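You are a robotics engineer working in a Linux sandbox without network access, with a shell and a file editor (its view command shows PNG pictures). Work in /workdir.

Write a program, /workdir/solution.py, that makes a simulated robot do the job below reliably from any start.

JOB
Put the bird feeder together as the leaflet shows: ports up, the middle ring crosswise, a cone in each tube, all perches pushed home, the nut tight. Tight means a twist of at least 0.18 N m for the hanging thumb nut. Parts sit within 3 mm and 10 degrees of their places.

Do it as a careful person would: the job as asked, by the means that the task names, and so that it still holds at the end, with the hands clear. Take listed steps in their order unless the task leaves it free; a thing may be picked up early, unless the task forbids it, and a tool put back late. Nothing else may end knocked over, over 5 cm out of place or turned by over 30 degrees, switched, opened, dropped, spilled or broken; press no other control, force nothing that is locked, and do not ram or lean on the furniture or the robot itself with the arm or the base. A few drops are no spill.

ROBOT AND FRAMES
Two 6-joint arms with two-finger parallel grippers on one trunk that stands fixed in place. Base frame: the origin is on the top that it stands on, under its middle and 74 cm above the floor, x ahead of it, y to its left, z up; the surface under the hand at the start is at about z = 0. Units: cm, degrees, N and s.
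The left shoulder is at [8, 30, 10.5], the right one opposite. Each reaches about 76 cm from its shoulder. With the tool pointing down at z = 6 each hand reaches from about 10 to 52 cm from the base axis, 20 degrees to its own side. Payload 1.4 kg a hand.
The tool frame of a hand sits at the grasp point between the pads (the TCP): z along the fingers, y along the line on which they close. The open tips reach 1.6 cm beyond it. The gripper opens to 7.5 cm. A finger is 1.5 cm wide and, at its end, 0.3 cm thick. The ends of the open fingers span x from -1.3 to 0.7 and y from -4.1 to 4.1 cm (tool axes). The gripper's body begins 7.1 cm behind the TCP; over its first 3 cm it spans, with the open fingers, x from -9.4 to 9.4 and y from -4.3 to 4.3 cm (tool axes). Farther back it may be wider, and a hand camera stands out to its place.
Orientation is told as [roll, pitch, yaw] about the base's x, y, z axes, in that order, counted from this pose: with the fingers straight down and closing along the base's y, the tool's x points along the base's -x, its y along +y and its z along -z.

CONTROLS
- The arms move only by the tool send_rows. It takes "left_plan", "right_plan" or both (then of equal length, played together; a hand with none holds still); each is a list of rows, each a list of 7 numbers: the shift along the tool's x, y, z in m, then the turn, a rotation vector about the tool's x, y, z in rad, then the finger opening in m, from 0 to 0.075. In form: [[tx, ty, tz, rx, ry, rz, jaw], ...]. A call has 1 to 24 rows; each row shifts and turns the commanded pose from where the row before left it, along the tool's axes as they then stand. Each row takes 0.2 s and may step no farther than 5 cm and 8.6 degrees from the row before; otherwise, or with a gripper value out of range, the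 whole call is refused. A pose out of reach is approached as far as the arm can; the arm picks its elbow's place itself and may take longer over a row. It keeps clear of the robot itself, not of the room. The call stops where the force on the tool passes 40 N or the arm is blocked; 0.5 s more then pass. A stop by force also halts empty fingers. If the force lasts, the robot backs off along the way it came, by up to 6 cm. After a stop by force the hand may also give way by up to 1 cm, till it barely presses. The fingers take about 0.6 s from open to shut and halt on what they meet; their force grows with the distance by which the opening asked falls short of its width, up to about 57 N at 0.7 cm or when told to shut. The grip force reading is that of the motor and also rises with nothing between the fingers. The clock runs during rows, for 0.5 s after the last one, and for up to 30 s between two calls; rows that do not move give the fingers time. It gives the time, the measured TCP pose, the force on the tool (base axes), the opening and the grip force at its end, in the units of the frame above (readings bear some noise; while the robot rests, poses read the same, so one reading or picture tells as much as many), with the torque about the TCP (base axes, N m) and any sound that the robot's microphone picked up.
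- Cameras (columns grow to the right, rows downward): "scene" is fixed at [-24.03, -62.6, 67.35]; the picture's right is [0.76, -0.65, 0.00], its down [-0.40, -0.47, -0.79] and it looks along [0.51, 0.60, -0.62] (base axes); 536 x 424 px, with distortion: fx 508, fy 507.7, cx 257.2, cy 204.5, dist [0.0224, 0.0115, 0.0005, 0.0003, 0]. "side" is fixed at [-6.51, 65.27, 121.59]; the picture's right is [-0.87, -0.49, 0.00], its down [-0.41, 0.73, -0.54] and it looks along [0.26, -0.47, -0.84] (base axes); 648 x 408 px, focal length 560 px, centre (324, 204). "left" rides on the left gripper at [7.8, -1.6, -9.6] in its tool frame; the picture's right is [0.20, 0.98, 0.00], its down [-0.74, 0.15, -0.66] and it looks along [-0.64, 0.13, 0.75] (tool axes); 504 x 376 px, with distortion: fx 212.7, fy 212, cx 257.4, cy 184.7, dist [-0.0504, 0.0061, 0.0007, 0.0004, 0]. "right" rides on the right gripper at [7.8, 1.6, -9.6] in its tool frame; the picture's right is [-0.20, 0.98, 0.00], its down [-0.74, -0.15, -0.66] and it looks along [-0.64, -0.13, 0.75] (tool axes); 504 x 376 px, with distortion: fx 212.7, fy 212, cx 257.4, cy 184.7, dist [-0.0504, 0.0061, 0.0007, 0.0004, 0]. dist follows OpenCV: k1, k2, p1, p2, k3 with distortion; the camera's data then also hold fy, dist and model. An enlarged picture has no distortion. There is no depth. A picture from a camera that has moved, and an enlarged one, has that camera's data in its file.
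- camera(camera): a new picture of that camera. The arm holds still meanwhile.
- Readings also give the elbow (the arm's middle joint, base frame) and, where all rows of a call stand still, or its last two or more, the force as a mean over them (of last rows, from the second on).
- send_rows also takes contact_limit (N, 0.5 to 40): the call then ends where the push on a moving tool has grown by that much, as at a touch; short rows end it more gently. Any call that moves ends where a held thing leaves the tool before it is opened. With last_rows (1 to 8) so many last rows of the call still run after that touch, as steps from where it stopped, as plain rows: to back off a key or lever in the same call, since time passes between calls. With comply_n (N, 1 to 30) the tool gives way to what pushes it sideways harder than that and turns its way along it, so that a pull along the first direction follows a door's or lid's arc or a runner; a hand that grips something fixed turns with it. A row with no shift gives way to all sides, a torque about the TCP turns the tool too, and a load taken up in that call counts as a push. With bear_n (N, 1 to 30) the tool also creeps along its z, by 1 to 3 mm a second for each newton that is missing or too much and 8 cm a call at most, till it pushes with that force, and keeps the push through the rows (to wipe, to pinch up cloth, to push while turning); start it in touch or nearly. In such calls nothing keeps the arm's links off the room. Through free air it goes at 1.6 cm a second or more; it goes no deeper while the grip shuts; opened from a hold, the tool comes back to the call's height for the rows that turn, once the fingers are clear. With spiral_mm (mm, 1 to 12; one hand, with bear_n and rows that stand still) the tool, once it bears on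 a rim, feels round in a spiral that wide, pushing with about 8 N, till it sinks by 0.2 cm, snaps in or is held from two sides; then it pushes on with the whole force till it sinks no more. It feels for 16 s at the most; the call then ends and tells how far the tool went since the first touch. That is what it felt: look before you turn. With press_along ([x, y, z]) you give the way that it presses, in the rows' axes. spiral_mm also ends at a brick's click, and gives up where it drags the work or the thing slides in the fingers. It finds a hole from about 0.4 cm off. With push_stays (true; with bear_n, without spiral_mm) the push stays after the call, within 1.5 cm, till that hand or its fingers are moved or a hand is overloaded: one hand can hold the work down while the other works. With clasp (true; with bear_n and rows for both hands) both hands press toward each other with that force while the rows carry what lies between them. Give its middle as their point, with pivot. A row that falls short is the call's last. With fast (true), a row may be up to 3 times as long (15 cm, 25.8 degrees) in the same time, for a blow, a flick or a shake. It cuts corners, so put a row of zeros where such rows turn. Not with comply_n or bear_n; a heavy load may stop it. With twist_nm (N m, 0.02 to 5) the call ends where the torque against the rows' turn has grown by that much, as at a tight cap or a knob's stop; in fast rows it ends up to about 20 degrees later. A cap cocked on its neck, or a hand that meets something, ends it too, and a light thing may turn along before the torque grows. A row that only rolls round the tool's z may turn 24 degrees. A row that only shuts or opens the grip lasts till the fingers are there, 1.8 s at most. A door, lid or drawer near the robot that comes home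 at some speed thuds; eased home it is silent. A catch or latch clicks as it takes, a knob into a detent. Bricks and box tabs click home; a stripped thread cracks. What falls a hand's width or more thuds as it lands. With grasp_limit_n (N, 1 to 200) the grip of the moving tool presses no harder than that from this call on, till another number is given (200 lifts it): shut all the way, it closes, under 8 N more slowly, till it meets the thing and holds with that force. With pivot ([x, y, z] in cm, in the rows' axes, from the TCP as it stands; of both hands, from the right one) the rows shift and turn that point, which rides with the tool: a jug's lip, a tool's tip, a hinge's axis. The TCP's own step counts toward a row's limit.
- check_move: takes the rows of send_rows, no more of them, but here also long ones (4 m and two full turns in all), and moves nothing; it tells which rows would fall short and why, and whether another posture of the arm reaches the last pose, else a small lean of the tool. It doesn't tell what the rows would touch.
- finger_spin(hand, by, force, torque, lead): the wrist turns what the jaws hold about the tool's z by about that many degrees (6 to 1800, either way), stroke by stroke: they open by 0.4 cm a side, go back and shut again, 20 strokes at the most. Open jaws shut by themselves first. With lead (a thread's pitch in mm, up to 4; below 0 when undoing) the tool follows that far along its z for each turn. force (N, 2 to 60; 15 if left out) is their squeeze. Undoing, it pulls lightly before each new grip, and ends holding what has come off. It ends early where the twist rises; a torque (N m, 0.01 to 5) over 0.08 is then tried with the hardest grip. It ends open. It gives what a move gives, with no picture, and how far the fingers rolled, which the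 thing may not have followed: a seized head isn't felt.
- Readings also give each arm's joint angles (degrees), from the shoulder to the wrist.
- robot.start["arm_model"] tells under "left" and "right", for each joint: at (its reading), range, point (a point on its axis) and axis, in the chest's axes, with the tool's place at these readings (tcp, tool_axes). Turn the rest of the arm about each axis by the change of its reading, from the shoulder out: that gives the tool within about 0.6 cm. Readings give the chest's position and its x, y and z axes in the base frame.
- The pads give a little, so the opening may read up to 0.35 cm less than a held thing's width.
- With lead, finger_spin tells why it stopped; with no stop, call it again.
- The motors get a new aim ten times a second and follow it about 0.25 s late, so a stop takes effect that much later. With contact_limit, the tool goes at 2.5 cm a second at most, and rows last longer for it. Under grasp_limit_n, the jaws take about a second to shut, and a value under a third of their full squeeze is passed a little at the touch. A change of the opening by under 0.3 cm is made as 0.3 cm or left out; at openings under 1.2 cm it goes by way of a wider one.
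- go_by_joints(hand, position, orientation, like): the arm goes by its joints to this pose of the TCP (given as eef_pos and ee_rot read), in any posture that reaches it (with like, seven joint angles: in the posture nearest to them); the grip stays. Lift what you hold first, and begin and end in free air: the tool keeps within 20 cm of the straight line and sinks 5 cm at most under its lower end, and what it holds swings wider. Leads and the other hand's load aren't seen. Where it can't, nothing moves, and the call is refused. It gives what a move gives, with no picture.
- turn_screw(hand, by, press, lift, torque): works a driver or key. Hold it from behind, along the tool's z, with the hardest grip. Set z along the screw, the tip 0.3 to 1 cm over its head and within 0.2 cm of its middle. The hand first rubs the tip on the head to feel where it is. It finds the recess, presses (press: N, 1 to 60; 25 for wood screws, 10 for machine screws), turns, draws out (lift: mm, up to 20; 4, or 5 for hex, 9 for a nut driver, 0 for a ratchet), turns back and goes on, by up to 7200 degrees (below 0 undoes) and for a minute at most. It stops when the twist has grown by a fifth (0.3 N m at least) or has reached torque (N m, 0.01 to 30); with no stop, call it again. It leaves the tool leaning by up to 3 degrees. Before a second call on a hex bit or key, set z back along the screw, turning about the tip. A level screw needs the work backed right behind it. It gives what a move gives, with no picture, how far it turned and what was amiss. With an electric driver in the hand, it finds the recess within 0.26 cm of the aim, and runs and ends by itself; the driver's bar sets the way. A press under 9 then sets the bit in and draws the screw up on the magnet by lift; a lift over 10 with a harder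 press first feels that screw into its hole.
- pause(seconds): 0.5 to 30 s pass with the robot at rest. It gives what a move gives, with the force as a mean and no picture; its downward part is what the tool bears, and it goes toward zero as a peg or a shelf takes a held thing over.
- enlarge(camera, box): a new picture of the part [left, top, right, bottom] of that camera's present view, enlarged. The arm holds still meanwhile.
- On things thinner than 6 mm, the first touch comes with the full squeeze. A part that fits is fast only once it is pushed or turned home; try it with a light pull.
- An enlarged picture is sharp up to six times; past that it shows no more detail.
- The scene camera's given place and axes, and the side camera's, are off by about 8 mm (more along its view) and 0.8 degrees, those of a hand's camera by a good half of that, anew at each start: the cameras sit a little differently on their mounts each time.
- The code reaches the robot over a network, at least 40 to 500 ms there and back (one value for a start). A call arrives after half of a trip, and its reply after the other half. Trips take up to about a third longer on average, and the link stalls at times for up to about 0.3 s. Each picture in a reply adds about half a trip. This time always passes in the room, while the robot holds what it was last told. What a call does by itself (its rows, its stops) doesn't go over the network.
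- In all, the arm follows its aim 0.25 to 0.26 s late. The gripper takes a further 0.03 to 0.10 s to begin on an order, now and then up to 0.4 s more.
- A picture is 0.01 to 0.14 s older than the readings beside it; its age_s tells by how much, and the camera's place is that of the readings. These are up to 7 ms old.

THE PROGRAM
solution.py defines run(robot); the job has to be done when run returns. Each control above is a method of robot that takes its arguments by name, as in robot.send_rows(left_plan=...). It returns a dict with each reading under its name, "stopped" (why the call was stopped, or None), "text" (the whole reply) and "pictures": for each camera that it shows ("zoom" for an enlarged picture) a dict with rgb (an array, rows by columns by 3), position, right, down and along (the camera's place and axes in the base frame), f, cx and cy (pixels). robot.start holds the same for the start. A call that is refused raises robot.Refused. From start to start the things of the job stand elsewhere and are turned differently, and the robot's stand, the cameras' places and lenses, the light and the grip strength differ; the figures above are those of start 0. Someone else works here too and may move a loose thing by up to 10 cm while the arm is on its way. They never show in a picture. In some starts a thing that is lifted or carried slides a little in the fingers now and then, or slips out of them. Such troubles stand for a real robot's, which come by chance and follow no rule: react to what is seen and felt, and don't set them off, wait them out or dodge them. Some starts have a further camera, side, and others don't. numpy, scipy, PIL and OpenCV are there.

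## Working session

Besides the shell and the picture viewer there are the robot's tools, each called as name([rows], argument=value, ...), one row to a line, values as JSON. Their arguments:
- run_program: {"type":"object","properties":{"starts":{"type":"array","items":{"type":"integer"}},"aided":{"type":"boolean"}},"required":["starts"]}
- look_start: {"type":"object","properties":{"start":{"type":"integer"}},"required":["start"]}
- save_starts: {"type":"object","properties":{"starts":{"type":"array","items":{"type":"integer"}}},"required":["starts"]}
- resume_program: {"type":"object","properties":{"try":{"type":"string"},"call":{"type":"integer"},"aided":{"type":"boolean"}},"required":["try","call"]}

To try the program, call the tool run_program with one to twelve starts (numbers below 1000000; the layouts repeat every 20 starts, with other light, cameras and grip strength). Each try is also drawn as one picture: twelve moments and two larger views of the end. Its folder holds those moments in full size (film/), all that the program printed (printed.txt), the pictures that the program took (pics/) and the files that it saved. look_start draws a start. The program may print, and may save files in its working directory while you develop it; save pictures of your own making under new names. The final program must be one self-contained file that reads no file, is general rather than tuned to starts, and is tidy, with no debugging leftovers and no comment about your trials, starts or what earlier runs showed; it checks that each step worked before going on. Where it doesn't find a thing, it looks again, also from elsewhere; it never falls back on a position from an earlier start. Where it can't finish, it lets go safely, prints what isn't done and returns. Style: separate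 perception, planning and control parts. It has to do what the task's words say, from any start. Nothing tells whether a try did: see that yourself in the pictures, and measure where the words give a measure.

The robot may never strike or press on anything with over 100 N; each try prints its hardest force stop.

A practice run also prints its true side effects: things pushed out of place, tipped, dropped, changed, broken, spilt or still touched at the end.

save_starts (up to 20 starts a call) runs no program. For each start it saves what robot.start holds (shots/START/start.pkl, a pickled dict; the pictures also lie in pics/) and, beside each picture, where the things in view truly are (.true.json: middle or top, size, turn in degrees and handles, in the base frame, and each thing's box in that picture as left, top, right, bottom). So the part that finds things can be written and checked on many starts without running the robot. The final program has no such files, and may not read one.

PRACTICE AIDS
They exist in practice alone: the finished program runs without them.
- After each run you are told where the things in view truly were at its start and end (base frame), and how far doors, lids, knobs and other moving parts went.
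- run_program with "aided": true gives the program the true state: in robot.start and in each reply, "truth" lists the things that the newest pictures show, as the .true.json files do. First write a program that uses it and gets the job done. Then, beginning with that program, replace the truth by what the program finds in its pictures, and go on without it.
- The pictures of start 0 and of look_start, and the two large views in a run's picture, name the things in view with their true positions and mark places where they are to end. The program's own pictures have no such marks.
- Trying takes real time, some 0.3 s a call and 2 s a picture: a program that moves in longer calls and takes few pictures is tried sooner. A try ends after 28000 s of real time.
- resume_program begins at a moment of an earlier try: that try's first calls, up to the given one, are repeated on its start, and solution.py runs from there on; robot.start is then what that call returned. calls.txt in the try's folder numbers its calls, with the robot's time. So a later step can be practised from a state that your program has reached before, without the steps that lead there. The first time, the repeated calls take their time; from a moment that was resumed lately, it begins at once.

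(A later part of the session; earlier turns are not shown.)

```bash
cd /workdir; ls; ls src dev; wc src/*
```

```text
__pycache__
dev
pics
runs
shots
solution.py
src
start0
dev:
at.py
build.sh
cal0.py
devlog.py
e1.py
e10.py
e11.py
e12.py
e13.py
e14.py
e15.py
e2.py
e3.py
e4.py
e5.py
e6.py
e7.py
e8.py
e9.py
ed.py
fitk.py
fits.py
kin.py
lib0.py
m.png
m2.png
m_base.py
m_finger.py
m_rest.py
m_ring.py
main.py
measure.py
montage.py
moved.py
mv.py
o1.txt
o2.txt
offline.py
old.py
pd.py
pd2.py
perches.pkl
pics.py
reach.py
res.sh
scene_a.png
scene_b.png
sfm.py
show_truth.py
slips.py
src_c5
src_c6
src_c8
src_v1
state.py
t1.py
t10.py
t11.py
t12.py
t13.py
t14.py
t15.py
t16.py
t17.py
t18.py
t19.py
t2.py
t20.py
t21.py
t22.py
t23.py
t24.py
t25.py
t26.py
t27.py
t28.py
t29.py
t3.py
t30.py
t31.py
t32.py
t33.py
t34.py
t35.py
t36.py
t37.py
t38.py
t4.py
t40.py
t41.py
t42.py
t43.py
t44.py
t45.py
t46.py
t47.py
t48.py
t49.py
t5.py
t50.py
t51.py
t6.py
t60.py
t61.py
t62.py
t63.py
t64.py
t65.py
t7.py
t8.py
t9.py

src:
00_head.py
10_geometry.py
15_shapes.py
17_parts.py
20_camera.py
30_fit.py
40_find.py
50_space.py
55_plan.py
60_arm.py
70_work.py
80_job.py
    18     66    515 src/00_head.py
   169    780   6467 src/10_geometry.py
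    93    541   4695 src/15_shapes.py
   265   1770  13821 src/17_parts.py
   220   1383  11393 src/20_camera.py
   147    920   7565 src/30_fit.py
   341   2379  18535 src/40_find.py
   164   1017   8347 src/50_space.py
   290   1811  13892 src/55_plan.py
   282   1441  12480 src/60_arm.py
   320   1675  15853 src/70_work.py
   405   2359  20946 src/80_job.py
  2714  16142 134509 total
```

```bash
cd /workdir; cat src/80_job.py
```

```text
# ======================================================================================
# The job
# ======================================================================================

ATTEMPTS = 8
MOST_STROKES = 45
TIGHT = 0.3                             # N m, well over what the nut needs
FLEX = 0.055                            # cm for each N by which two arms bend beyond their readings


class Assembly(Bench):
    """Builds the feeder in the order of the leaflet."""

    def __init__(self, robot):
        super().__init__(robot)
        self.over_rod = False           # whether a part has come near the rod since the last was seated

    def loose(self, *kinds):
        """The loose parts of the first of these kinds of which there are any."""
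        for _ in range(3):
            for kind in kinds:
                parts = [part for part in self.scene.parts if part.kind is kind]
                if parts:
                    return parts
            self.search()
        raise Trouble(f"no {kinds[0].name} to be found")

    def sight_socket(self, perch, ring, mouth, loose):
        """The socket's mouth as the perch's arm has to reckon it, and the perch's tip from there."""
        own = perch.carrier.look(np.r_[perch.points, [ring.middle]])
        other = ring.carrier.look(np.r_[perch.points, ring.surroundings(0)])
        seen_perch, seen_ring = relate(perch, ring, own, other, loose)
        if seen_perch.support < 0.7 * PERCH.proof or seen_ring.support < RING.proof:
            raise Trouble("a perch and its ring aren't to be seen together")
        if loose:
            perch.place = seen_perch.pose
        e = inverse(seen_ring.pose @ mouth) @ seen_perch.pose; print("   rel", e[:3, 3], np.degrees(e[:2, 2]))  # DEV
        return seen_ring.pose @ mouth, (inverse(seen_ring.pose @ mouth) @ seen_perch.pose)[:3, 3]

    def press(self, perch, socket, stages):
        """Presses the perch into the socket with one (force, depth) after the other."""
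        pusher, holder = perch.carrier, perch.carrier.partner
        for force, depth in stages:
            tool = socket @ shift(-(depth + FLEX * force) * Z) @ inverse(perch.pose)
            pusher.exert(-force * socket[:3, 2], socket[:3, 3])
            holder.exert(force * socket[:3, 2], socket[:3, 3])
            play({pusher: pusher.path_through([tool]), holder: [holder.q_goal]}, 1)

    def start_perch(self, perch, ring, mouth):
        """Gets the perch's tip into the socket, whose pose it returns."""
        pusher, socket = perch.carrier, ring.place @ mouth
        for attempt in range(10):
            pusher.settle(socket @ shift((0.8 if attempt else 1.3) * Z) @ inverse(perch.pose))
            socket, tip = self.sight_socket(perch, ring, mouth, True)
            if norm(tip[:2]) < 0.3:
                pusher.settle(socket @ shift(0.3 * Z) @ inverse(perch.pose), 0.1)
                self.press(perch, socket, [(0, 0.3), (4, 0.5)])
                _, tip = self.sight_socket(perch, ring, mouth, False)
                if norm(tip[:2]) < 0.18 and tip[2] < -0.16:
                    return socket
                self.press(perch, socket, [(0, 0)])
        raise Trouble("a perch didn't find its socket")

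    def measure_perch(self, ring, side):
        """How deep the perch is in its socket, as the free hand sees it; None if it isn't there."""
        arm, socket = ring.carrier.partner, ring.place @ socket_pose(side, 0)
        marks, eyes = transform(socket, np.outer((0.5, 3, 5.5), Z)), []
        blinds = [(RING.shape, ring.place), *hand_shapes(ring.carrier.place, ring.carrier.width)]

        def liking(eye):
            return 1 - 1.5 * abs(unit(eye - marks[2]) @ socket[:3, 2]) - any(norm(eye - used) < 8 for used in eyes)

        for _ in range(2):
            self.go(arm, lookout(Space(arm, self.scene), marks, (19, 27), liking, blinds), polite=False)
            view = arm.look(np.r_[ring.surroundings(0.5), [transform(socket, 7 * Z)]])
            if depth := perch_depth(ring, side, view):
                return depth
            eyes.append(view.eye)
        return None

    def push_in(self, perch, socket, most):
        """Pushes a started perch in with up to that force and lets go of it. Returns where the hand did so."""
        pusher = perch.carrier
        with suppress(Trouble):
            self.press(perch, socket, [(0.35 * most, 0.7), (0.6 * most, 1.1), (0.8 * most, 1.4), (most, 1.5),
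                                       (0.5 * most, 1.5), (3, 1.5)])
        pusher.set_jaw(opening_for(PERCH))
        self.press(perch, socket, [(0, 1.5)])
        tool = pusher.goal
        self.let_go(perch, shift(-3 * tool[:3, 2]))
        return tool

    def push_home(self, perch, ring, side, socket):
        """Pushes a started perch in, and again harder while it is seen to stand out too far."""
        pusher, before = perch.carrier, ring.kind
        tool = self.push_in(perch, socket, 25)
        self.scene.lose(perch)
        ring.kind = RINGS[RINGS.index(before) + 1]
        for most in (31, 35, 35, None):
            depth = self.measure_perch(ring, side)
            if depth is None:
                ring.kind = before
                raise Trouble("a perch isn't in its socket")
            if depth > SOCKET_DEPTH - 0.17:
                return
            if most:
                self.go(pusher, pusher.chain.reach(tool @ shift(-3 * Z)), polite=False)
                pusher.set_jaw(opening_for(PERCH))
                pusher.settle(tool)
                self.grasp(pusher, perch)
                tool = self.push_in(perch, socket, most)
        print(f"Not done: a perch stands {10 * (SOCKET_DEPTH - depth):.0f} mm short of home.")

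    def fit_perch(self, ring):
        """Fetches a perch with the other hand and pushes it home in a held ring."""
        holder, pusher = ring.carrier, ring.carrier.partner
        side = 180 if ring.kind is RING else 0
        perch = self.fetch([part for part in self.scene.parts if part.kind is PERCH], [pusher])
        if perch.pose[0, 2] > 0:
            about = shift(PERCH_LENGTH * Z) @ turn(X, 180)
            perch.pose, perch.origin = perch.pose @ about, perch.origin @ about
        holder.set_jaw(0, grasp_limit_n=200)
        place, mouth = meeting(self.scene, ring, perch, side)
        self.go(holder, holder.chain.reach(place @ inverse(ring.pose)))
        self.see_held(ring)
        self.go(pusher, pusher.chain.reach(ring.place @ mouth @ shift(3 * Z) @ inverse(perch.pose)), polite=False)
        with pusher.backing_out():
            socket = self.start_perch(perch, ring, mouth)
        self.push_home(perch, ring, side, socket)

    def ready_ring(self):
        """A ring with both its perches."""
        if self.loose(*RINGS[::-1])[0].kind is not FULL_RING:
            self.loose(PERCH)
            ring = self.fetch(self.loose(*RINGS[::-1]), self.arms)
            while ring.kind is not FULL_RING:
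                self.fit_perch(ring)

    def take_for_rod(self, kind, seat):
        """Gets such a part into a hand in a way that suits the rod; returns it and its yaw there."""
        for least in (0.35, 0, 0, 0):
            parts = self.loose(kind)
            if kind is NUT:
                self.inspect_nut(parts[0])
            ways = threading_ways(self.scene, kind, self.scene.base.place @ seat)
            print("   ways", len(ways), round(ways[0][0], 2), ways[0][1].name, round(ways[0][3]))  # DEV
            if parts[0].carrier is None:
                if choice := handiest(self.scene, parts, ways, least):
                    arm, part, part.pose, grasp, yaw = choice
                    self.take(arm, part, part.pose @ grasp)
                    return part, yaw
                parts = [self.fetch(parts, self.arms)]
            places = (staging_place(self.scene, parts[0], arm, grasp) for _, arm, grasp, _ in ways[::8])
            place = next((place for place in places if place is not None), None)
            self.put(parts[0], spare_place(self.scene, parts[0]) if place is None else place)
        raise Trouble(f"no way to take the {kind.name} to the rod")

    def see_base(self, arm):
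        base = self.scene.base
        guess = find_stack(base, [arm.look(base.surroundings(2.5))])
        if guess.support < BASE.proof:
            raise Trouble("the base isn't where it was")
        base.pose = shift(guess.pose[:3, 3] * (1, 1, 0)) @ turn(Z, heading(guess.pose[:3, 0]))

    def take_places(self, arm, tools, height):
        """Brings a hand to the first of its poses at the rod, and the other where it sees the rod from the side."""
        foot, postures = self.scene.base.place[:3, 3], [arm.chain.reach(tool) for tool in tools]
        self.make_way(arm, postures)
        self.go(arm, postures[0])

        def liking(eye):
            return (0.4 + 0.6 * abs(unit((eye - foot) * (1, 1, 0)) @ tools[0][:3, 1]) ** 2
                    - abs(eye[2] - ROD_TOP + 4) / 60 - max(0, 20 - norm((eye - foot)[:2])) / 15)

        marks = foot + np.outer((0, height, ROD_TOP + 3), Z)
        self.go(arm.partner, lookout(Space(arm.partner, self.scene, partner=postures), marks, (20, 32), liking), False)
        self.see_base(arm.partner)

    def sight_rod(self, part, height):
        """The base's foot, by the rod at that height, as the arm that holds the part has to reckon it."""
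        arm, base = part.carrier, self.scene.base
        points = np.r_[part.surroundings(0.3), transform(base.place, np.outer((height, max(height - 5, 0)), Z))]
        seen_part, seen_base = relate(part, base, arm.look(points), arm.partner.look(points), height=height)
        if seen_part.support < 0.7 * part.kind.proof or seen_base.support < BASE.proof:
            raise Trouble(f"the {part.kind.name} and the rod aren't to be seen together")
        part.place = seen_part.pose
        foot = transform(seen_base.pose, height * Z) - height * Z
        print("   rel", part.place[:3, 3] - foot, np.degrees(part.place[:2, 2]))  # DEV
        return foot

    def thread(self, part, yaw):
        """Gets the held part onto the rod's tip. Returns the base's foot as its arm reckons it."""
        arm, foot, entry = part.carrier, self.scene.base.place[:3, 3], ROD_TOP - part.kind.bore
        for attempt in range(8):
            arm.settle(holding(part, foot + (ROD_TOP + (0.5 if attempt else 1.2)) * Z, yaw))
            foot = self.sight_rod(part, ROD_TOP)
            if attempt and norm((part.place[:3, 3] - foot)[:2]) < 0.3:
                arm.settle(holding(part, foot + (entry + 0.25) * Z, yaw), 0.1)
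                arm.line(holding(part, foot + (entry - 0.8) * Z, yaw), 2)
                if arm.lag[2] > 0.3:
                    arm.bear_down((2, 0), part.middle)
                rod = self.sight_rod(part, ROD_TOP)
                if norm((part.place[:3, 3] - rod)[:2]) < 0.6 and part.place[2, 3] - foot[2] < entry - 0.3:
                    return foot
        raise Trouble(f"the {part.kind.name} didn't go over the rod")

    def feel_down(self, part, foot, heights, yaw):
        """Lowers a part from height to height; tells whether it went freely all the way."""
        for height in heights:
            part.carrier.line(holding(part, foot + height * Z, yaw), 5)
            if part.carrier.lag[2] > 0.55:
                print("   jam", height, part.carrier.lag)  # DEV
                return False
        return True

    def lower(self, part, foot, height, yaw, firmness=1.0):
        """Brings a threaded part down over the rod's shoulder to its seat at that height."""
        arm = part.carrier
        heights = np.arange(min(ROD_SHOULDER + 0.9, part.place[2, 3] + 1), max(ROD_SHOULDER - 2.2, height + 0.8), -0.7)
        for twist in (0, 6, -6, 12, -12):
            if self.feel_down(part, foot, heights, yaw + twist):
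                break
        else:
            raise Trouble(f"the {part.kind.name} sticks on the rod")
        arm.line(holding(part, foot + (height + 1.1) * Z, yaw + twist), 6)
        if part.kind is TUBE:
            foot = self.sight_rod(part, height)
        arm.line(holding(part, foot + (height + 0.7) * Z, yaw + twist), 3)
        arm.line(holding(part, foot + (height + 0.3) * Z, yaw + twist), 2)
        force = firmness * part.kind.press
        arm.exert(-min(force, 3) * Z, part.middle)
        arm.line(holding(part, foot + (height + 0.1) * Z, yaw + twist), 2)
        arm.bear_down((0.6 * force, force, 0.4 * force, 0) if force > 3 else (0,), part.middle)

    def stroke(self, arm, spot, degrees, force):
        """Bears down on the gripped nut, so that the base stays put, and turns it; tells if it got tight."""
        arm.bear_down((0.4 * force, force), spot + Z)
        tight = arm.swing(spot, degrees, twist_nm=TIGHT)
        print("   stroke", DEV.calls, tight, arm.lag, arm.force, arm.torque, [(t["centre"], t["yaw"], t["tilt"]) for t in DEV.true("base")])  # DEV
        arm.bear_down((0.4 * force, 0), spot + Z)
        return tight

    def leave(self, part):
        """Lets go of a part on the rod, where it has yet to be seen."""
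        self.let_go(part, shift(-6 * part.carrier.place[:3, 2]))
        self.scene.lose(part)

    def bring(self, kind, seat):
        """Fetches such a part and leaves it on the rod."""
        if self.scene.lost - self.unfound:
            self.search()
        if kind is FULL_RING:
            self.ready_ring()
        part, yaw = self.take_for_rod(kind, seat)
        arm, foot, height = part.carrier, self.scene.base.place[:3, 3], seat[2, 3]
        yaws = [yaw]
        if kind is NUT:
            yaws = stroke_range(self.scene, arm, angle_between(part.pose[:3, 2], -Z), (height, ROD_TOP + 2.5))
        self.take_places(arm, [holding(part, foot + z * Z, yaws[0]) for z in np.linspace(ROD_TOP + 2.5, height, 5)]
                         + [holding(part, foot + height * Z, yaw) for yaw in yaws[::-6]], height)
        self.over_rod = True
        self.see_held(part)
        print("   palm", palm_gap(part).round(2))  # DEV
        with arm.backing_out():
            foot = self.thread(part, yaws[0])
            if kind is NUT:
                self.stroke(arm, (arm.goal @ part.pose)[:3, 3], yaws[-1] - yaws[0], 7)
            elif height < ROD_TOP - 12 and palm_gap(part) < 0.6:
                raise Trouble(f"the {kind.name} sits too deep in the hand")
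            else:
                self.lower(part, foot, height, yaw)
        self.leave(part)

    def reseat(self, kind, seat, place, firmness):
        """Takes hold of a part that is on the rod but off its seat, and sets it down anew."""
        _, arm, grasp, yaw = threading_ways(self.scene, kind, self.scene.base.place @ seat)[0]
        spin = yaw - heading(place[:3, 0])
        part = Part(kind, place @ turn(Z, spin - wrapped(spin, kind.period)))
        tool = shift(place[:3, 3]) @ turn(Z, heading(part.place[:3, 0])) @ grasp
        self.take_places(arm, [tool @ shift(-5 * Z), tool], seat[2, 3])
        arm.settle(tool)
        self.grasp(arm, part)
        self.scene.parts.append(part)
        self.see_held(part)
        arm.line(shift(0.8 * Z) @ arm.goal, 3)
        self.lower(part, self.sight_rod(part, seat[2, 3]), seat[2, 3], yaw, firmness)
        self.leave(part)

    def see_threaded(self, kind, seat):
        """The pose of such a part on the rod; None if there is none."""
        base, views = self.scene.base, []
        part = Part(kind, base.place @ seat)
        marks = np.r_[part.middle + lattice(X, Y, kind.radius, kind.radius), [part.middle + 4 * Z, base.middle]]
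        for arm in self.arms:
            views += self.views_of(arm, marks, (17, 32), lambda eye: 1 - abs(unit(eye - part.middle)[2] - 0.3) / 3)
        if not views:
            raise Trouble("the rod can't be seen")
        guess = find_threaded(part, base, views)
        return guess.pose if guess.support > max(kind.proof, 0.35) else None

    def mount(self, kind, height, angle):
        """Puts such a part on the rod, unless it is there already, and sees to it that it sits right."""
        base, seat = self.scene.base, shift(height * Z) @ turn(Z, angle)
        if not self.over_rod or not self.scene.lost[pieces_of(kind)[0]] or self.see_threaded(kind, seat) is None:
            self.over_rod = False
            self.bring(kind, seat)
        for firmness in (1.4, 1.8, 2.2):
            self.see_base(max(self.arms, key=lambda arm: norm(arm.place[:2, 3] - base.middle[:2])))
            place = self.see_threaded(kind, seat)
            print("   TRUE", [(t["name"][-5:], t["centre"], t["yaw"], t["tilt"]) for t in sorted(DEV.truth or [], key=lambda t: -t["centre"][2] - 99 * ("base" in t["name"])) if norm(t["centre"][:2] - base.middle[:2]) < 3][:3])  # DEV
            if place is None:
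                break
            if is_seated(kind, inverse(base.place @ seat) @ place):
                self.scene.pile(kind, seat, np.clip(place[2, 3] - height, 0, 0.3 * (kind is TUBE)))
                self.over_rod = False
                return
            self.reseat(kind, seat, place, firmness)
        raise Trouble(f"the {kind.name} isn't on its seat")

    def tighten(self):
        """Screws the nut down, stroke by stroke, till it is tight on the washer."""
        options = [(stroke_range(self.scene, arm, tilt, (NUT_SEAT, NUT_START)), arm, tilt)
                   for arm in self.arms for tilt in (60, 52, 68)]
        yaws, arm, tilt = max(options, key=lambda option: len(option[0]))
        spot = transform(self.scene.base.place, (NUT_SEAT + NUT_START) / 2 * Z)
        print("   strokes", arm.name, tilt, yaws[0], yaws[-1])  # DEV
        self.take_places(arm, [grasp_of(NUT, yaw, tilt, spot) for yaw in np.linspace(yaws[-1], yaws[0], 7)], NUT_SEAT)
        stops = 0
        for _ in range(MOST_STROKES):
            views = [arm.look(spot + cube(2.5, 2.5))]
            arm.swing(spot, yaws[0] - heading(arm.goal[:3, 2]))
            nut, gap = find_screwed_nut(spot, self.scene.base, views + [arm.look(spot + cube(2.5, 2.5))])
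            if nut.support < NUT.proof:
                raise Trouble("the nut isn't to be seen on the rod")
            spot, down = nut.pose[:3, 3], gap < 0.3
            arm.settle(grasp_of(NUT, yaws[0], tilt, spot), 0.12)
            arm.set_jaw(0, grasp_limit_n=40)
            stops = stops + 1 if self.stroke(arm, spot, yaws[-1] - yaws[0], 12 if down else 7) else 0
            arm.set_jaw(opening_for(NUT))
            if _ % 5 == 4: DEV.check(self, "stroke%d" % _)  # DEV
            if stops > 1:
                DEV.nut = arm, spot, yaws, tilt  # DEV
                arm.line(arm.goal @ shift(-5 * Z))
                if not down:
                    raise Trouble("the nut sticks above the washer")
                return
        raise Trouble("the nut doesn't get tight")

    def free_hands(self):
        """Sets down what the hands hold."""
        for arm in self.arms:
            part, arm.push = self.scene.held_by(arm), NO_PUSH
            if part is None or arm.width < 0.3 or arm.jaw:
                arm.set_jaw(max(arm.jaw, arm.width + 1.8))
                if part:
                    self.scene.lose(part)
            elif norm((part.middle - self.scene.base.middle)[:2]) < 1.5 and part.place[2, 3] < ROD_TOP - 0.3:
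                self.leave(part)
            elif part.kind in RINGS:
                self.put(part, spare_place(self.scene, part))
            else:
                part.reset_in_hand()
                self.put(part, part.origin)
            arm.jaw = OPEN

    def persist(self, step, *arguments):
        """Does a step; after trouble it frees the hands, finds the base anew and does the step again."""
        for attempt in range(ATTEMPTS):
            try:
                if attempt and self.surveyed:
                    self.free_hands()
                    self.square_up()
                return step(*arguments)
            except Trouble as trouble:
                print("!!", DEV.calls, trouble)  # DEV
                DEV.check(self, "trouble")  # DEV
                last = trouble
        raise last

    def withdraw(self):
        """Frees both hands and takes them clear of the feeder."""
        for _ in range(3):
            with suppress(Trouble):
                self.free_hands()
        for arm in self.arms:
            with suppress(Trouble):
                self.go(arm, arm.home)


def run(robot):
    job = Assembly(robot)
    steps = [("finding the parts", job.survey), ("finding the rod", job.square_up),
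             *((f"mounting a {step[0].name}", job.mount, *step) for step in LEAFLET),
             ("tightening the nut", job.tighten)]
    try:
        while steps:
            job.persist(*steps[0][1:])
            del steps[0]
        print("The feeder is put together and its nut is tight.")
    except Trouble as trouble:
        print(f"Stopped, as {trouble}. Not done: {', '.join(step[0] for step in steps)}.")
    if job.scene:
        job.withdraw()
```

```bash
cd /workdir; cat src/70_work.py
```

```text
# ======================================================================================
# Control: looking round and handling things
# ======================================================================================

class Bench:
    """The two arms, what they know of the room, and the ways in which they keep that up to date."""

    def __init__(self, robot):
        self.robot = robot
        self.arms = left, right = Arm(robot, "left"), Arm(robot, "right")
        left.partner, right.partner = right, left
        self.fixed = {name: View(picture) for name, picture in robot.start["pictures"].items()
                      if name in ("scene", "side")}
        self.watching = {}              # those of them that are aligned with the hands' reckoning
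        self.scene = None
        self.surveyed = False
        self.unfound = Counter()        # the lost parts that have been searched for in vain
        DEV.arms = self.arms  # DEV

    def make_way(self, arm, postures):
        """Takes the other arm aside if it is near any of these postures."""
        other = arm.partner
        if any(q is None for q in postures):
            raise Trouble(f"no fitting posture for the {arm.name} arm")
        if min(arms_gap(arm, q, other.q) for q in postures) < 2.5:
            self.go(other, sidestep(Space(other, self.scene, partner=[arm.q, *postures])), polite=False)

    def go(self, arm, q, polite=True):
        """Takes the arm to a posture through free air."""
        if q is None:
            raise Trouble(f"no fitting posture for the {arm.name} arm")
        if polite:
            self.make_way(arm, [q])
        space = Space(arm, self.scene)
        way = space.route(arm.q_goal, q, 2.5) or space.route(arm.q_goal, q, 1.2)
        if way is None:
            raise Trouble(f"no free way for the {arm.name} arm")
        self.follow(arm, way)
        arm.trim()

    def follow(self, arm, way):
        """Goes through the waypoints, with an eye on the base where they lead near it."""
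        rod = balls(transform(self.scene.base.place, np.linspace(0 * Z, ROD_TOP * Z, 8)), 0)
        for goal in way:
            start = arm.q_goal
            for end in np.linspace(start, goal, int(travel(start, goal) / 22) + 2)[1:]:
                hands = np.concatenate([Body(arm, mid).hand for mid in np.linspace(arm.q_goal, end, 3)])
                if gap_between(hands, rod) < (10 if arm.calibrated else 13) and travel(start, goal) > 1:
                    self.check_base()
                arm.sweep([end], rest=0)

    def check_base(self):
        """Makes sure that the base still stands where it did, if any camera can see it."""
        base = self.scene.base
        points = base.points[::40]
        bodies = {arm: Body(arm, arm.q, arm.width).all for arm in self.arms}
        options = []
        riding = {arm: arm.prospect(arm.place, arm.width) for arm in self.arms if arm.calibrated}
        for camera, view in {**self.watching, **riding}.items():
            spheres = np.concatenate([body for arm, body in bodies.items() if arm is not camera]
                                     + [balls(part.points[::4], 0.6) for part in self.scene.parts if part.carrier])
            seen = unhidden(points, view, view.blinds) & ~screened(points, view.eye, spheres)
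            options.append((seen.mean() + 0.15 * (camera in self.arms), camera))
        share, camera = max(options, key=lambda option: option[0])
        if share > 0.5:
            pose = base_shift(base, camera.look() if camera in self.arms else self.look_from(camera, self.round_base()))
            if pose is not None:
                base.pose = pose
                raise Trouble("the base has been moved")
        else: DEV.notes.append(("shift", DEV.calls, "none", 0, 0, np.zeros(3)))  # DEV

    def look_from(self, name, points=None):
        """A picture of a fixed camera, enlarged to frame the points if there are any."""
        view = take_picture(self.robot, name, None if points is None else self.fixed[name].frame(points))
        view.pose = self.fixed[name].pose
        DEV.view(None, view, DEV.last)  # DEV
        return view

    def align_cameras(self):
        """Shifts the fixed cameras so that they show the base where it is reckoned to be."""
        base, self.watching = self.scene.base, {}
        for name, camera in self.fixed.items():
            score, pose = match_base(base, self.look_from(name, self.round_base()), 8, 0.25)
            print("   align", name, round(score, 2), pose[:3, 3] - base.place[:3, 3])  # DEV
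            if score > 0.25:
                camera.move(base.place @ inverse(pose))
                self.watching[name] = camera

    def round_base(self):
        """Points of the room within which the base may be moved."""
        return np.concatenate([self.scene.base.points[::40] + offset for offset in lattice(X, Y, 8, 8)])

    def look_round(self, postures):
        """Views from those of each arm's postures that it can get to."""
        views = []
        for arm, wanted in postures.items():
            for q in tour(arm.q, wanted) + [arm.home]:
                space = Space(arm, self.scene)
                way = space.route(arm.q_goal, q, 3.5) if space.clearance(q) > 1 else None
                if way:
                    self.follow(arm, way)
                    play({arm: []}, 1)
                    views.append(arm.look())
        return views

    def table_points(self, arm):
        """Points of the table on this arm's side of the base."""
        points = TABLE[::12, ::12].reshape(-1, 3) + Z
        aside = (points[:, 1] - self.scene.base.place[1, 3]) * np.sign(arm.foot[1])
        return points[(aside > -8) & (aside < 52) & (points[:, 0] > 12) & (points[:, 0] < 52)
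                      & (norm(points - arm.foot, axis=1) < 56)]

    def spot_base(self):
        """Roughly where the base stands. If need be the hands turn on the spot to look for it."""
        for angle in (0, 35, -70):
            for arm in self.arms:
                arm.swing(arm.goal[:3, 3], angle)
            views = [self.look_from(name) for name in self.fixed]
            for arm in self.arms:
                views.append(arm.look())
                arm.lens.free = views[-1].free
            if (dish := spot_dish(views)) is not None:
                return dish
        raise Trouble("the base is nowhere to be seen")

    def survey(self):
        """Looks all over the table, calibrates the arms by it, and finds what stands there."""
        scene = self.scene = self.scene or Scene(self.arms, Part(BASE, shift(self.spot_base())))
        dish = scene.base.place[:3, 3]
        self.align_cameras()
        front = max(arm.motors.forward(arm.home)[0, 3] for arm in self.arms) + 13
        wall = (front, 0, 15) + lattice(Y, Z / 4, 70, 2)
        scene.fixtures = np.r_[wall, (35, 0, 3.5) + lattice(X / 3, Y, 70, 2),
                               dish + Shape(lathe([(7, 0), (7, ROD_TOP), (0, ROD_TOP)])).sample(600)]
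        rod = dish + np.outer((10, 18, 25), Z)
        spaces = [Space(arm, scene) for arm in self.arms]
        views = self.look_round({space.arm: survey_postures(space, self.table_points(space.arm), 12)
                                 + survey_postures(space, rod, 3, (40, 65)) for space in spaces})
        self.check_base()
        pairs = match_views(views)
        for arm, calibration in zip(self.arms, calibrate_arms(self.arms, views, pairs)):
            arm.adopt(*calibration)
        self.reframe(np.eye(4), views)
        leaning = find_base(views, 2)
        scene.base.pose = shift(leaning[:3, 3] * (1, 1, 0))
        self.reframe(scene.base.pose @ turn(Z, heading(leaning[:3, 0])) @ inverse(leaning), views)
        board = find_leaflet(triangulate(views, pairs))
        scene.leaflet = wall if board is None else board
        self.take_stock(views)
        self.align_cameras()
        self.surveyed = True

    def reframe(self, change, views):
        for arm in self.arms:
            arm.chain.move(change)
            for view in views:
                if view.hand == arm.name:
                    arm.locate(view)

    def take_stock(self, views):
        """Finds the trays, makes sure of the known parts, and seeks the others."""
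        scene = self.scene
        scene.trays = max(find_trays(views), scene.trays, key=len)
        for part in scene.parts[1:]:
            guess = find_lying(part, best_views(views, part.middle, 5))
            part.pose = guess.pose
            if guess.support < part.kind.proof:
                scene.lose(part)
        for anyhow, kind in itertools.product((False, True), dict.fromkeys(KIT)):
            rests = kind.rests if anyhow or kind is NUT else kind.rests[:1]
            for guess in seek(kind, rests, views, scene, scene.lost[kind]) if scene.lost[kind] else ():
                scene.parts.append(identify(kind, guess.pose, views))
        change = np.eye(4) if self.surveyed else table_tilt(scene)
        self.reframe(change, views)
        for part in scene.parts:
            part.pose = scene.rested(part.kind, change @ part.pose)
        scene.note_fixtures()
        self.unfound = scene.lost
        print("   lost", [kind.name for kind in scene.lost.elements()])  # DEV

    def search(self):
        """Looks all over the table again."""
        for arm in self.arms:
            self.go(arm, arm.home)
        self.take_stock(self.look_round({arm: survey_postures(Space(arm, self.scene), self.table_points(arm), 12)
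                                         for arm in self.arms}))

    def square_up(self):
        """Finds the base's place, and how its square rod is turned, from several sides."""
        base, whole, tops = self.scene.base, [], []
        for arm, aside in itertools.product(self.arms, (-20, 15)):
            marks = transform(base.place, np.outer((0, 12, ROD_TOP), Z))
            wanted = direction(heading(arm.foot - marks[0]) + aside)
            q = lookout(Space(arm, self.scene), marks, (24, 32),
                        lambda eye: 1 - angle_between((eye - marks[0]) * (1, 1, 0), wanted) / 60)
            if q is not None:
                self.go(arm, q)
                self.check_base()
                whole.append(arm.look(base.surroundings(2)))
                tops.append(arm.look(transform(base.place, np.outer((14, 26), Z))))
        if len(whole) < 2:
            raise Trouble("the base can't be seen from two sides")
        guess = find_stack(base, whole, 3, 90)
        if guess.support < BASE.proof:
            raise Trouble("the base isn't where it was")
        rods = [Guess(BASE.shape, guess.pose @ turn(Z, yaw), doubt(0.1, [0.3, 0.3, 8]))
                for yaw in range(-45, 45, 15) if base.kind is BASE]
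        for rod in rods:
            fit([rod], tops, 0.12)
        print("   yaw", guess.pose[:3, 3], round(guess.support, 2), [(round(heading(g.pose[:3, 0])), round(float(g.support), 2)) for g in rods])  # DEV
        best = max(rods, key=lambda rod: rod.support, default=guess)
        base.pose = shift(guess.pose[:3, 3] * (1, 1, 0)) @ turn(Z, heading(best.pose[:3, 0]))

    def views_of(self, arm, points, distances, liking, count=1):
        """Enlarged pictures of the points from up to so many different sides."""
        middle, views = points.mean(0), []

        def novelty(eye):
            return liking(eye) * (min([40] + [angle_between(eye - middle, view.eye - middle) for view in views]) / 40) ** 2

        for _ in range(count):
            q = lookout(Space(arm, self.scene), points, distances, novelty)
            if q is not None:
                self.go(arm, q)
                views.append(arm.look((points[:, None] + cube(2, 2)).reshape(-1, 3)))
        return views

    def inspect_nut(self, nut):
        """Takes a close look at how the nut lies."""
        for arm in sorted(self.arms, key=lambda arm: norm(arm.foot - nut.middle)):
            views = self.views_of(arm, nut.middle + lattice(X, Y, 2, 2), (17, 30),
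                                  lambda eye: unit(eye - nut.middle)[2], 2)
            if views:
                guess = find_loose_nut(nut.middle * (1, 1, 0) + self.scene.level(nut.middle[None]) * Z, views)
                if guess.support > NUT.proof:
                    nut.pose = guess.pose
                    return
        self.scene.lose(nut)
        raise Trouble("the nut isn't where it was")

    def see_lying(self, arm, part):
        """Corrects the place of a part that lies before the arm's camera."""
        guess = find_lying(part, [arm.look(part.surroundings(1.8))])
        if guess.support < part.kind.proof:
            self.scene.lose(part)
            raise Trouble(f"the {part.kind.name} isn't where it was")
        part.place = guess.pose

    def see_held(self, part):
        """Corrects the place of a part in the fingers."""
        guess = find_held(part, part.carrier.look(part.surroundings(0.8)))
        if guess.support < part.kind.proof or not part.carrier.grips(part):
            raise Trouble(f"the {part.kind.name} doesn't sit in the fingers")
        part.place = guess.pose

    def grasp(self, arm, part):
        arm.set_jaw(0, grasp_limit_n=part.kind.squeeze)
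        if part.kind is PERCH and arm.width > PERCH.width + 0.35:      # its fork is caught too
            print("   width", arm.width)  # DEV
            arm.set_jaw(opening_for(PERCH))
            arm.line(shift(0.2 * Z) @ arm.goal @ shift(0.2 * X))
            arm.set_jaw(0)
        if not arm.grips(part):
            print("   width", arm.width)  # DEV
            if arm.width < 0.3:
                self.scene.lose(part)
            arm.set_jaw(opening_for(part.kind))
            raise Trouble(f"the fingers missed the {part.kind.name}")
        part.origin, part.taken_by, part.carrier = part.place, arm.place, arm
        part.reset_in_hand()

    def take(self, arm, part, tool):
        """Picks a part up with the hand in that pose."""
        grasp = inverse(part.place) @ tool
        arm.jaw = OPEN
        self.make_way(arm, [arm.chain.reach(HOVER @ tool), arm.chain.reach(tool)])
        self.go(arm, arm.chain.reach(HOVER @ tool))
        self.see_lying(arm, part)
        tool = part.place @ grasp
        arm.jaw = opening_for(part.kind)
        arm.line(HOVER @ tool, rest=1)
        with arm.backing_out():
            arm.settle(tool, 0.12)
            self.grasp(arm, part)
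            arm.line(HOVER @ tool, rest=1)
        self.see_held(part)

    def fetch(self, parts, arms):
        """Takes the handiest of these parts from above."""
        options = []
        for part, arm in itertools.product(parts, arms):
            space = Space(arm, self.scene, without=[part], partner=[])
            options += [(ease_of(space, tool, opening_for(part.kind)) * liking, arm, part, tool)
                        for liking, tool in top_grasps(part)]
        if not any(ease for ease, *_ in options):
            raise Trouble("no part that is needed next can be grasped")
        _, arm, part, tool = max(options, key=lambda option: option[0])
        self.take(arm, part, tool)
        return part

    def let_go(self, part, way_out):
        """Opens the fingers and takes the hand off by that shift."""
        arm = part.carrier
        part.pose, part.carrier = part.place, None
        arm.set_jaw(opening_for(part.kind))
        arm.line(way_out @ arm.goal)
        arm.jaw = OPEN

    def put(self, part, place):
        """Sets a held part down."""
        arm, tool = part.carrier, place @ inverse(part.pose)
        self.make_way(arm, [arm.chain.reach(HOVER @ tool), arm.chain.reach(tool)])
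        self.go(arm, arm.chain.reach(HOVER @ tool))
        with suppress(Trouble):
            self.see_held(part)
        arm.touch_down(place @ inverse(part.pose))
        self.let_go(part, HOVER)
        part.pose = place
```

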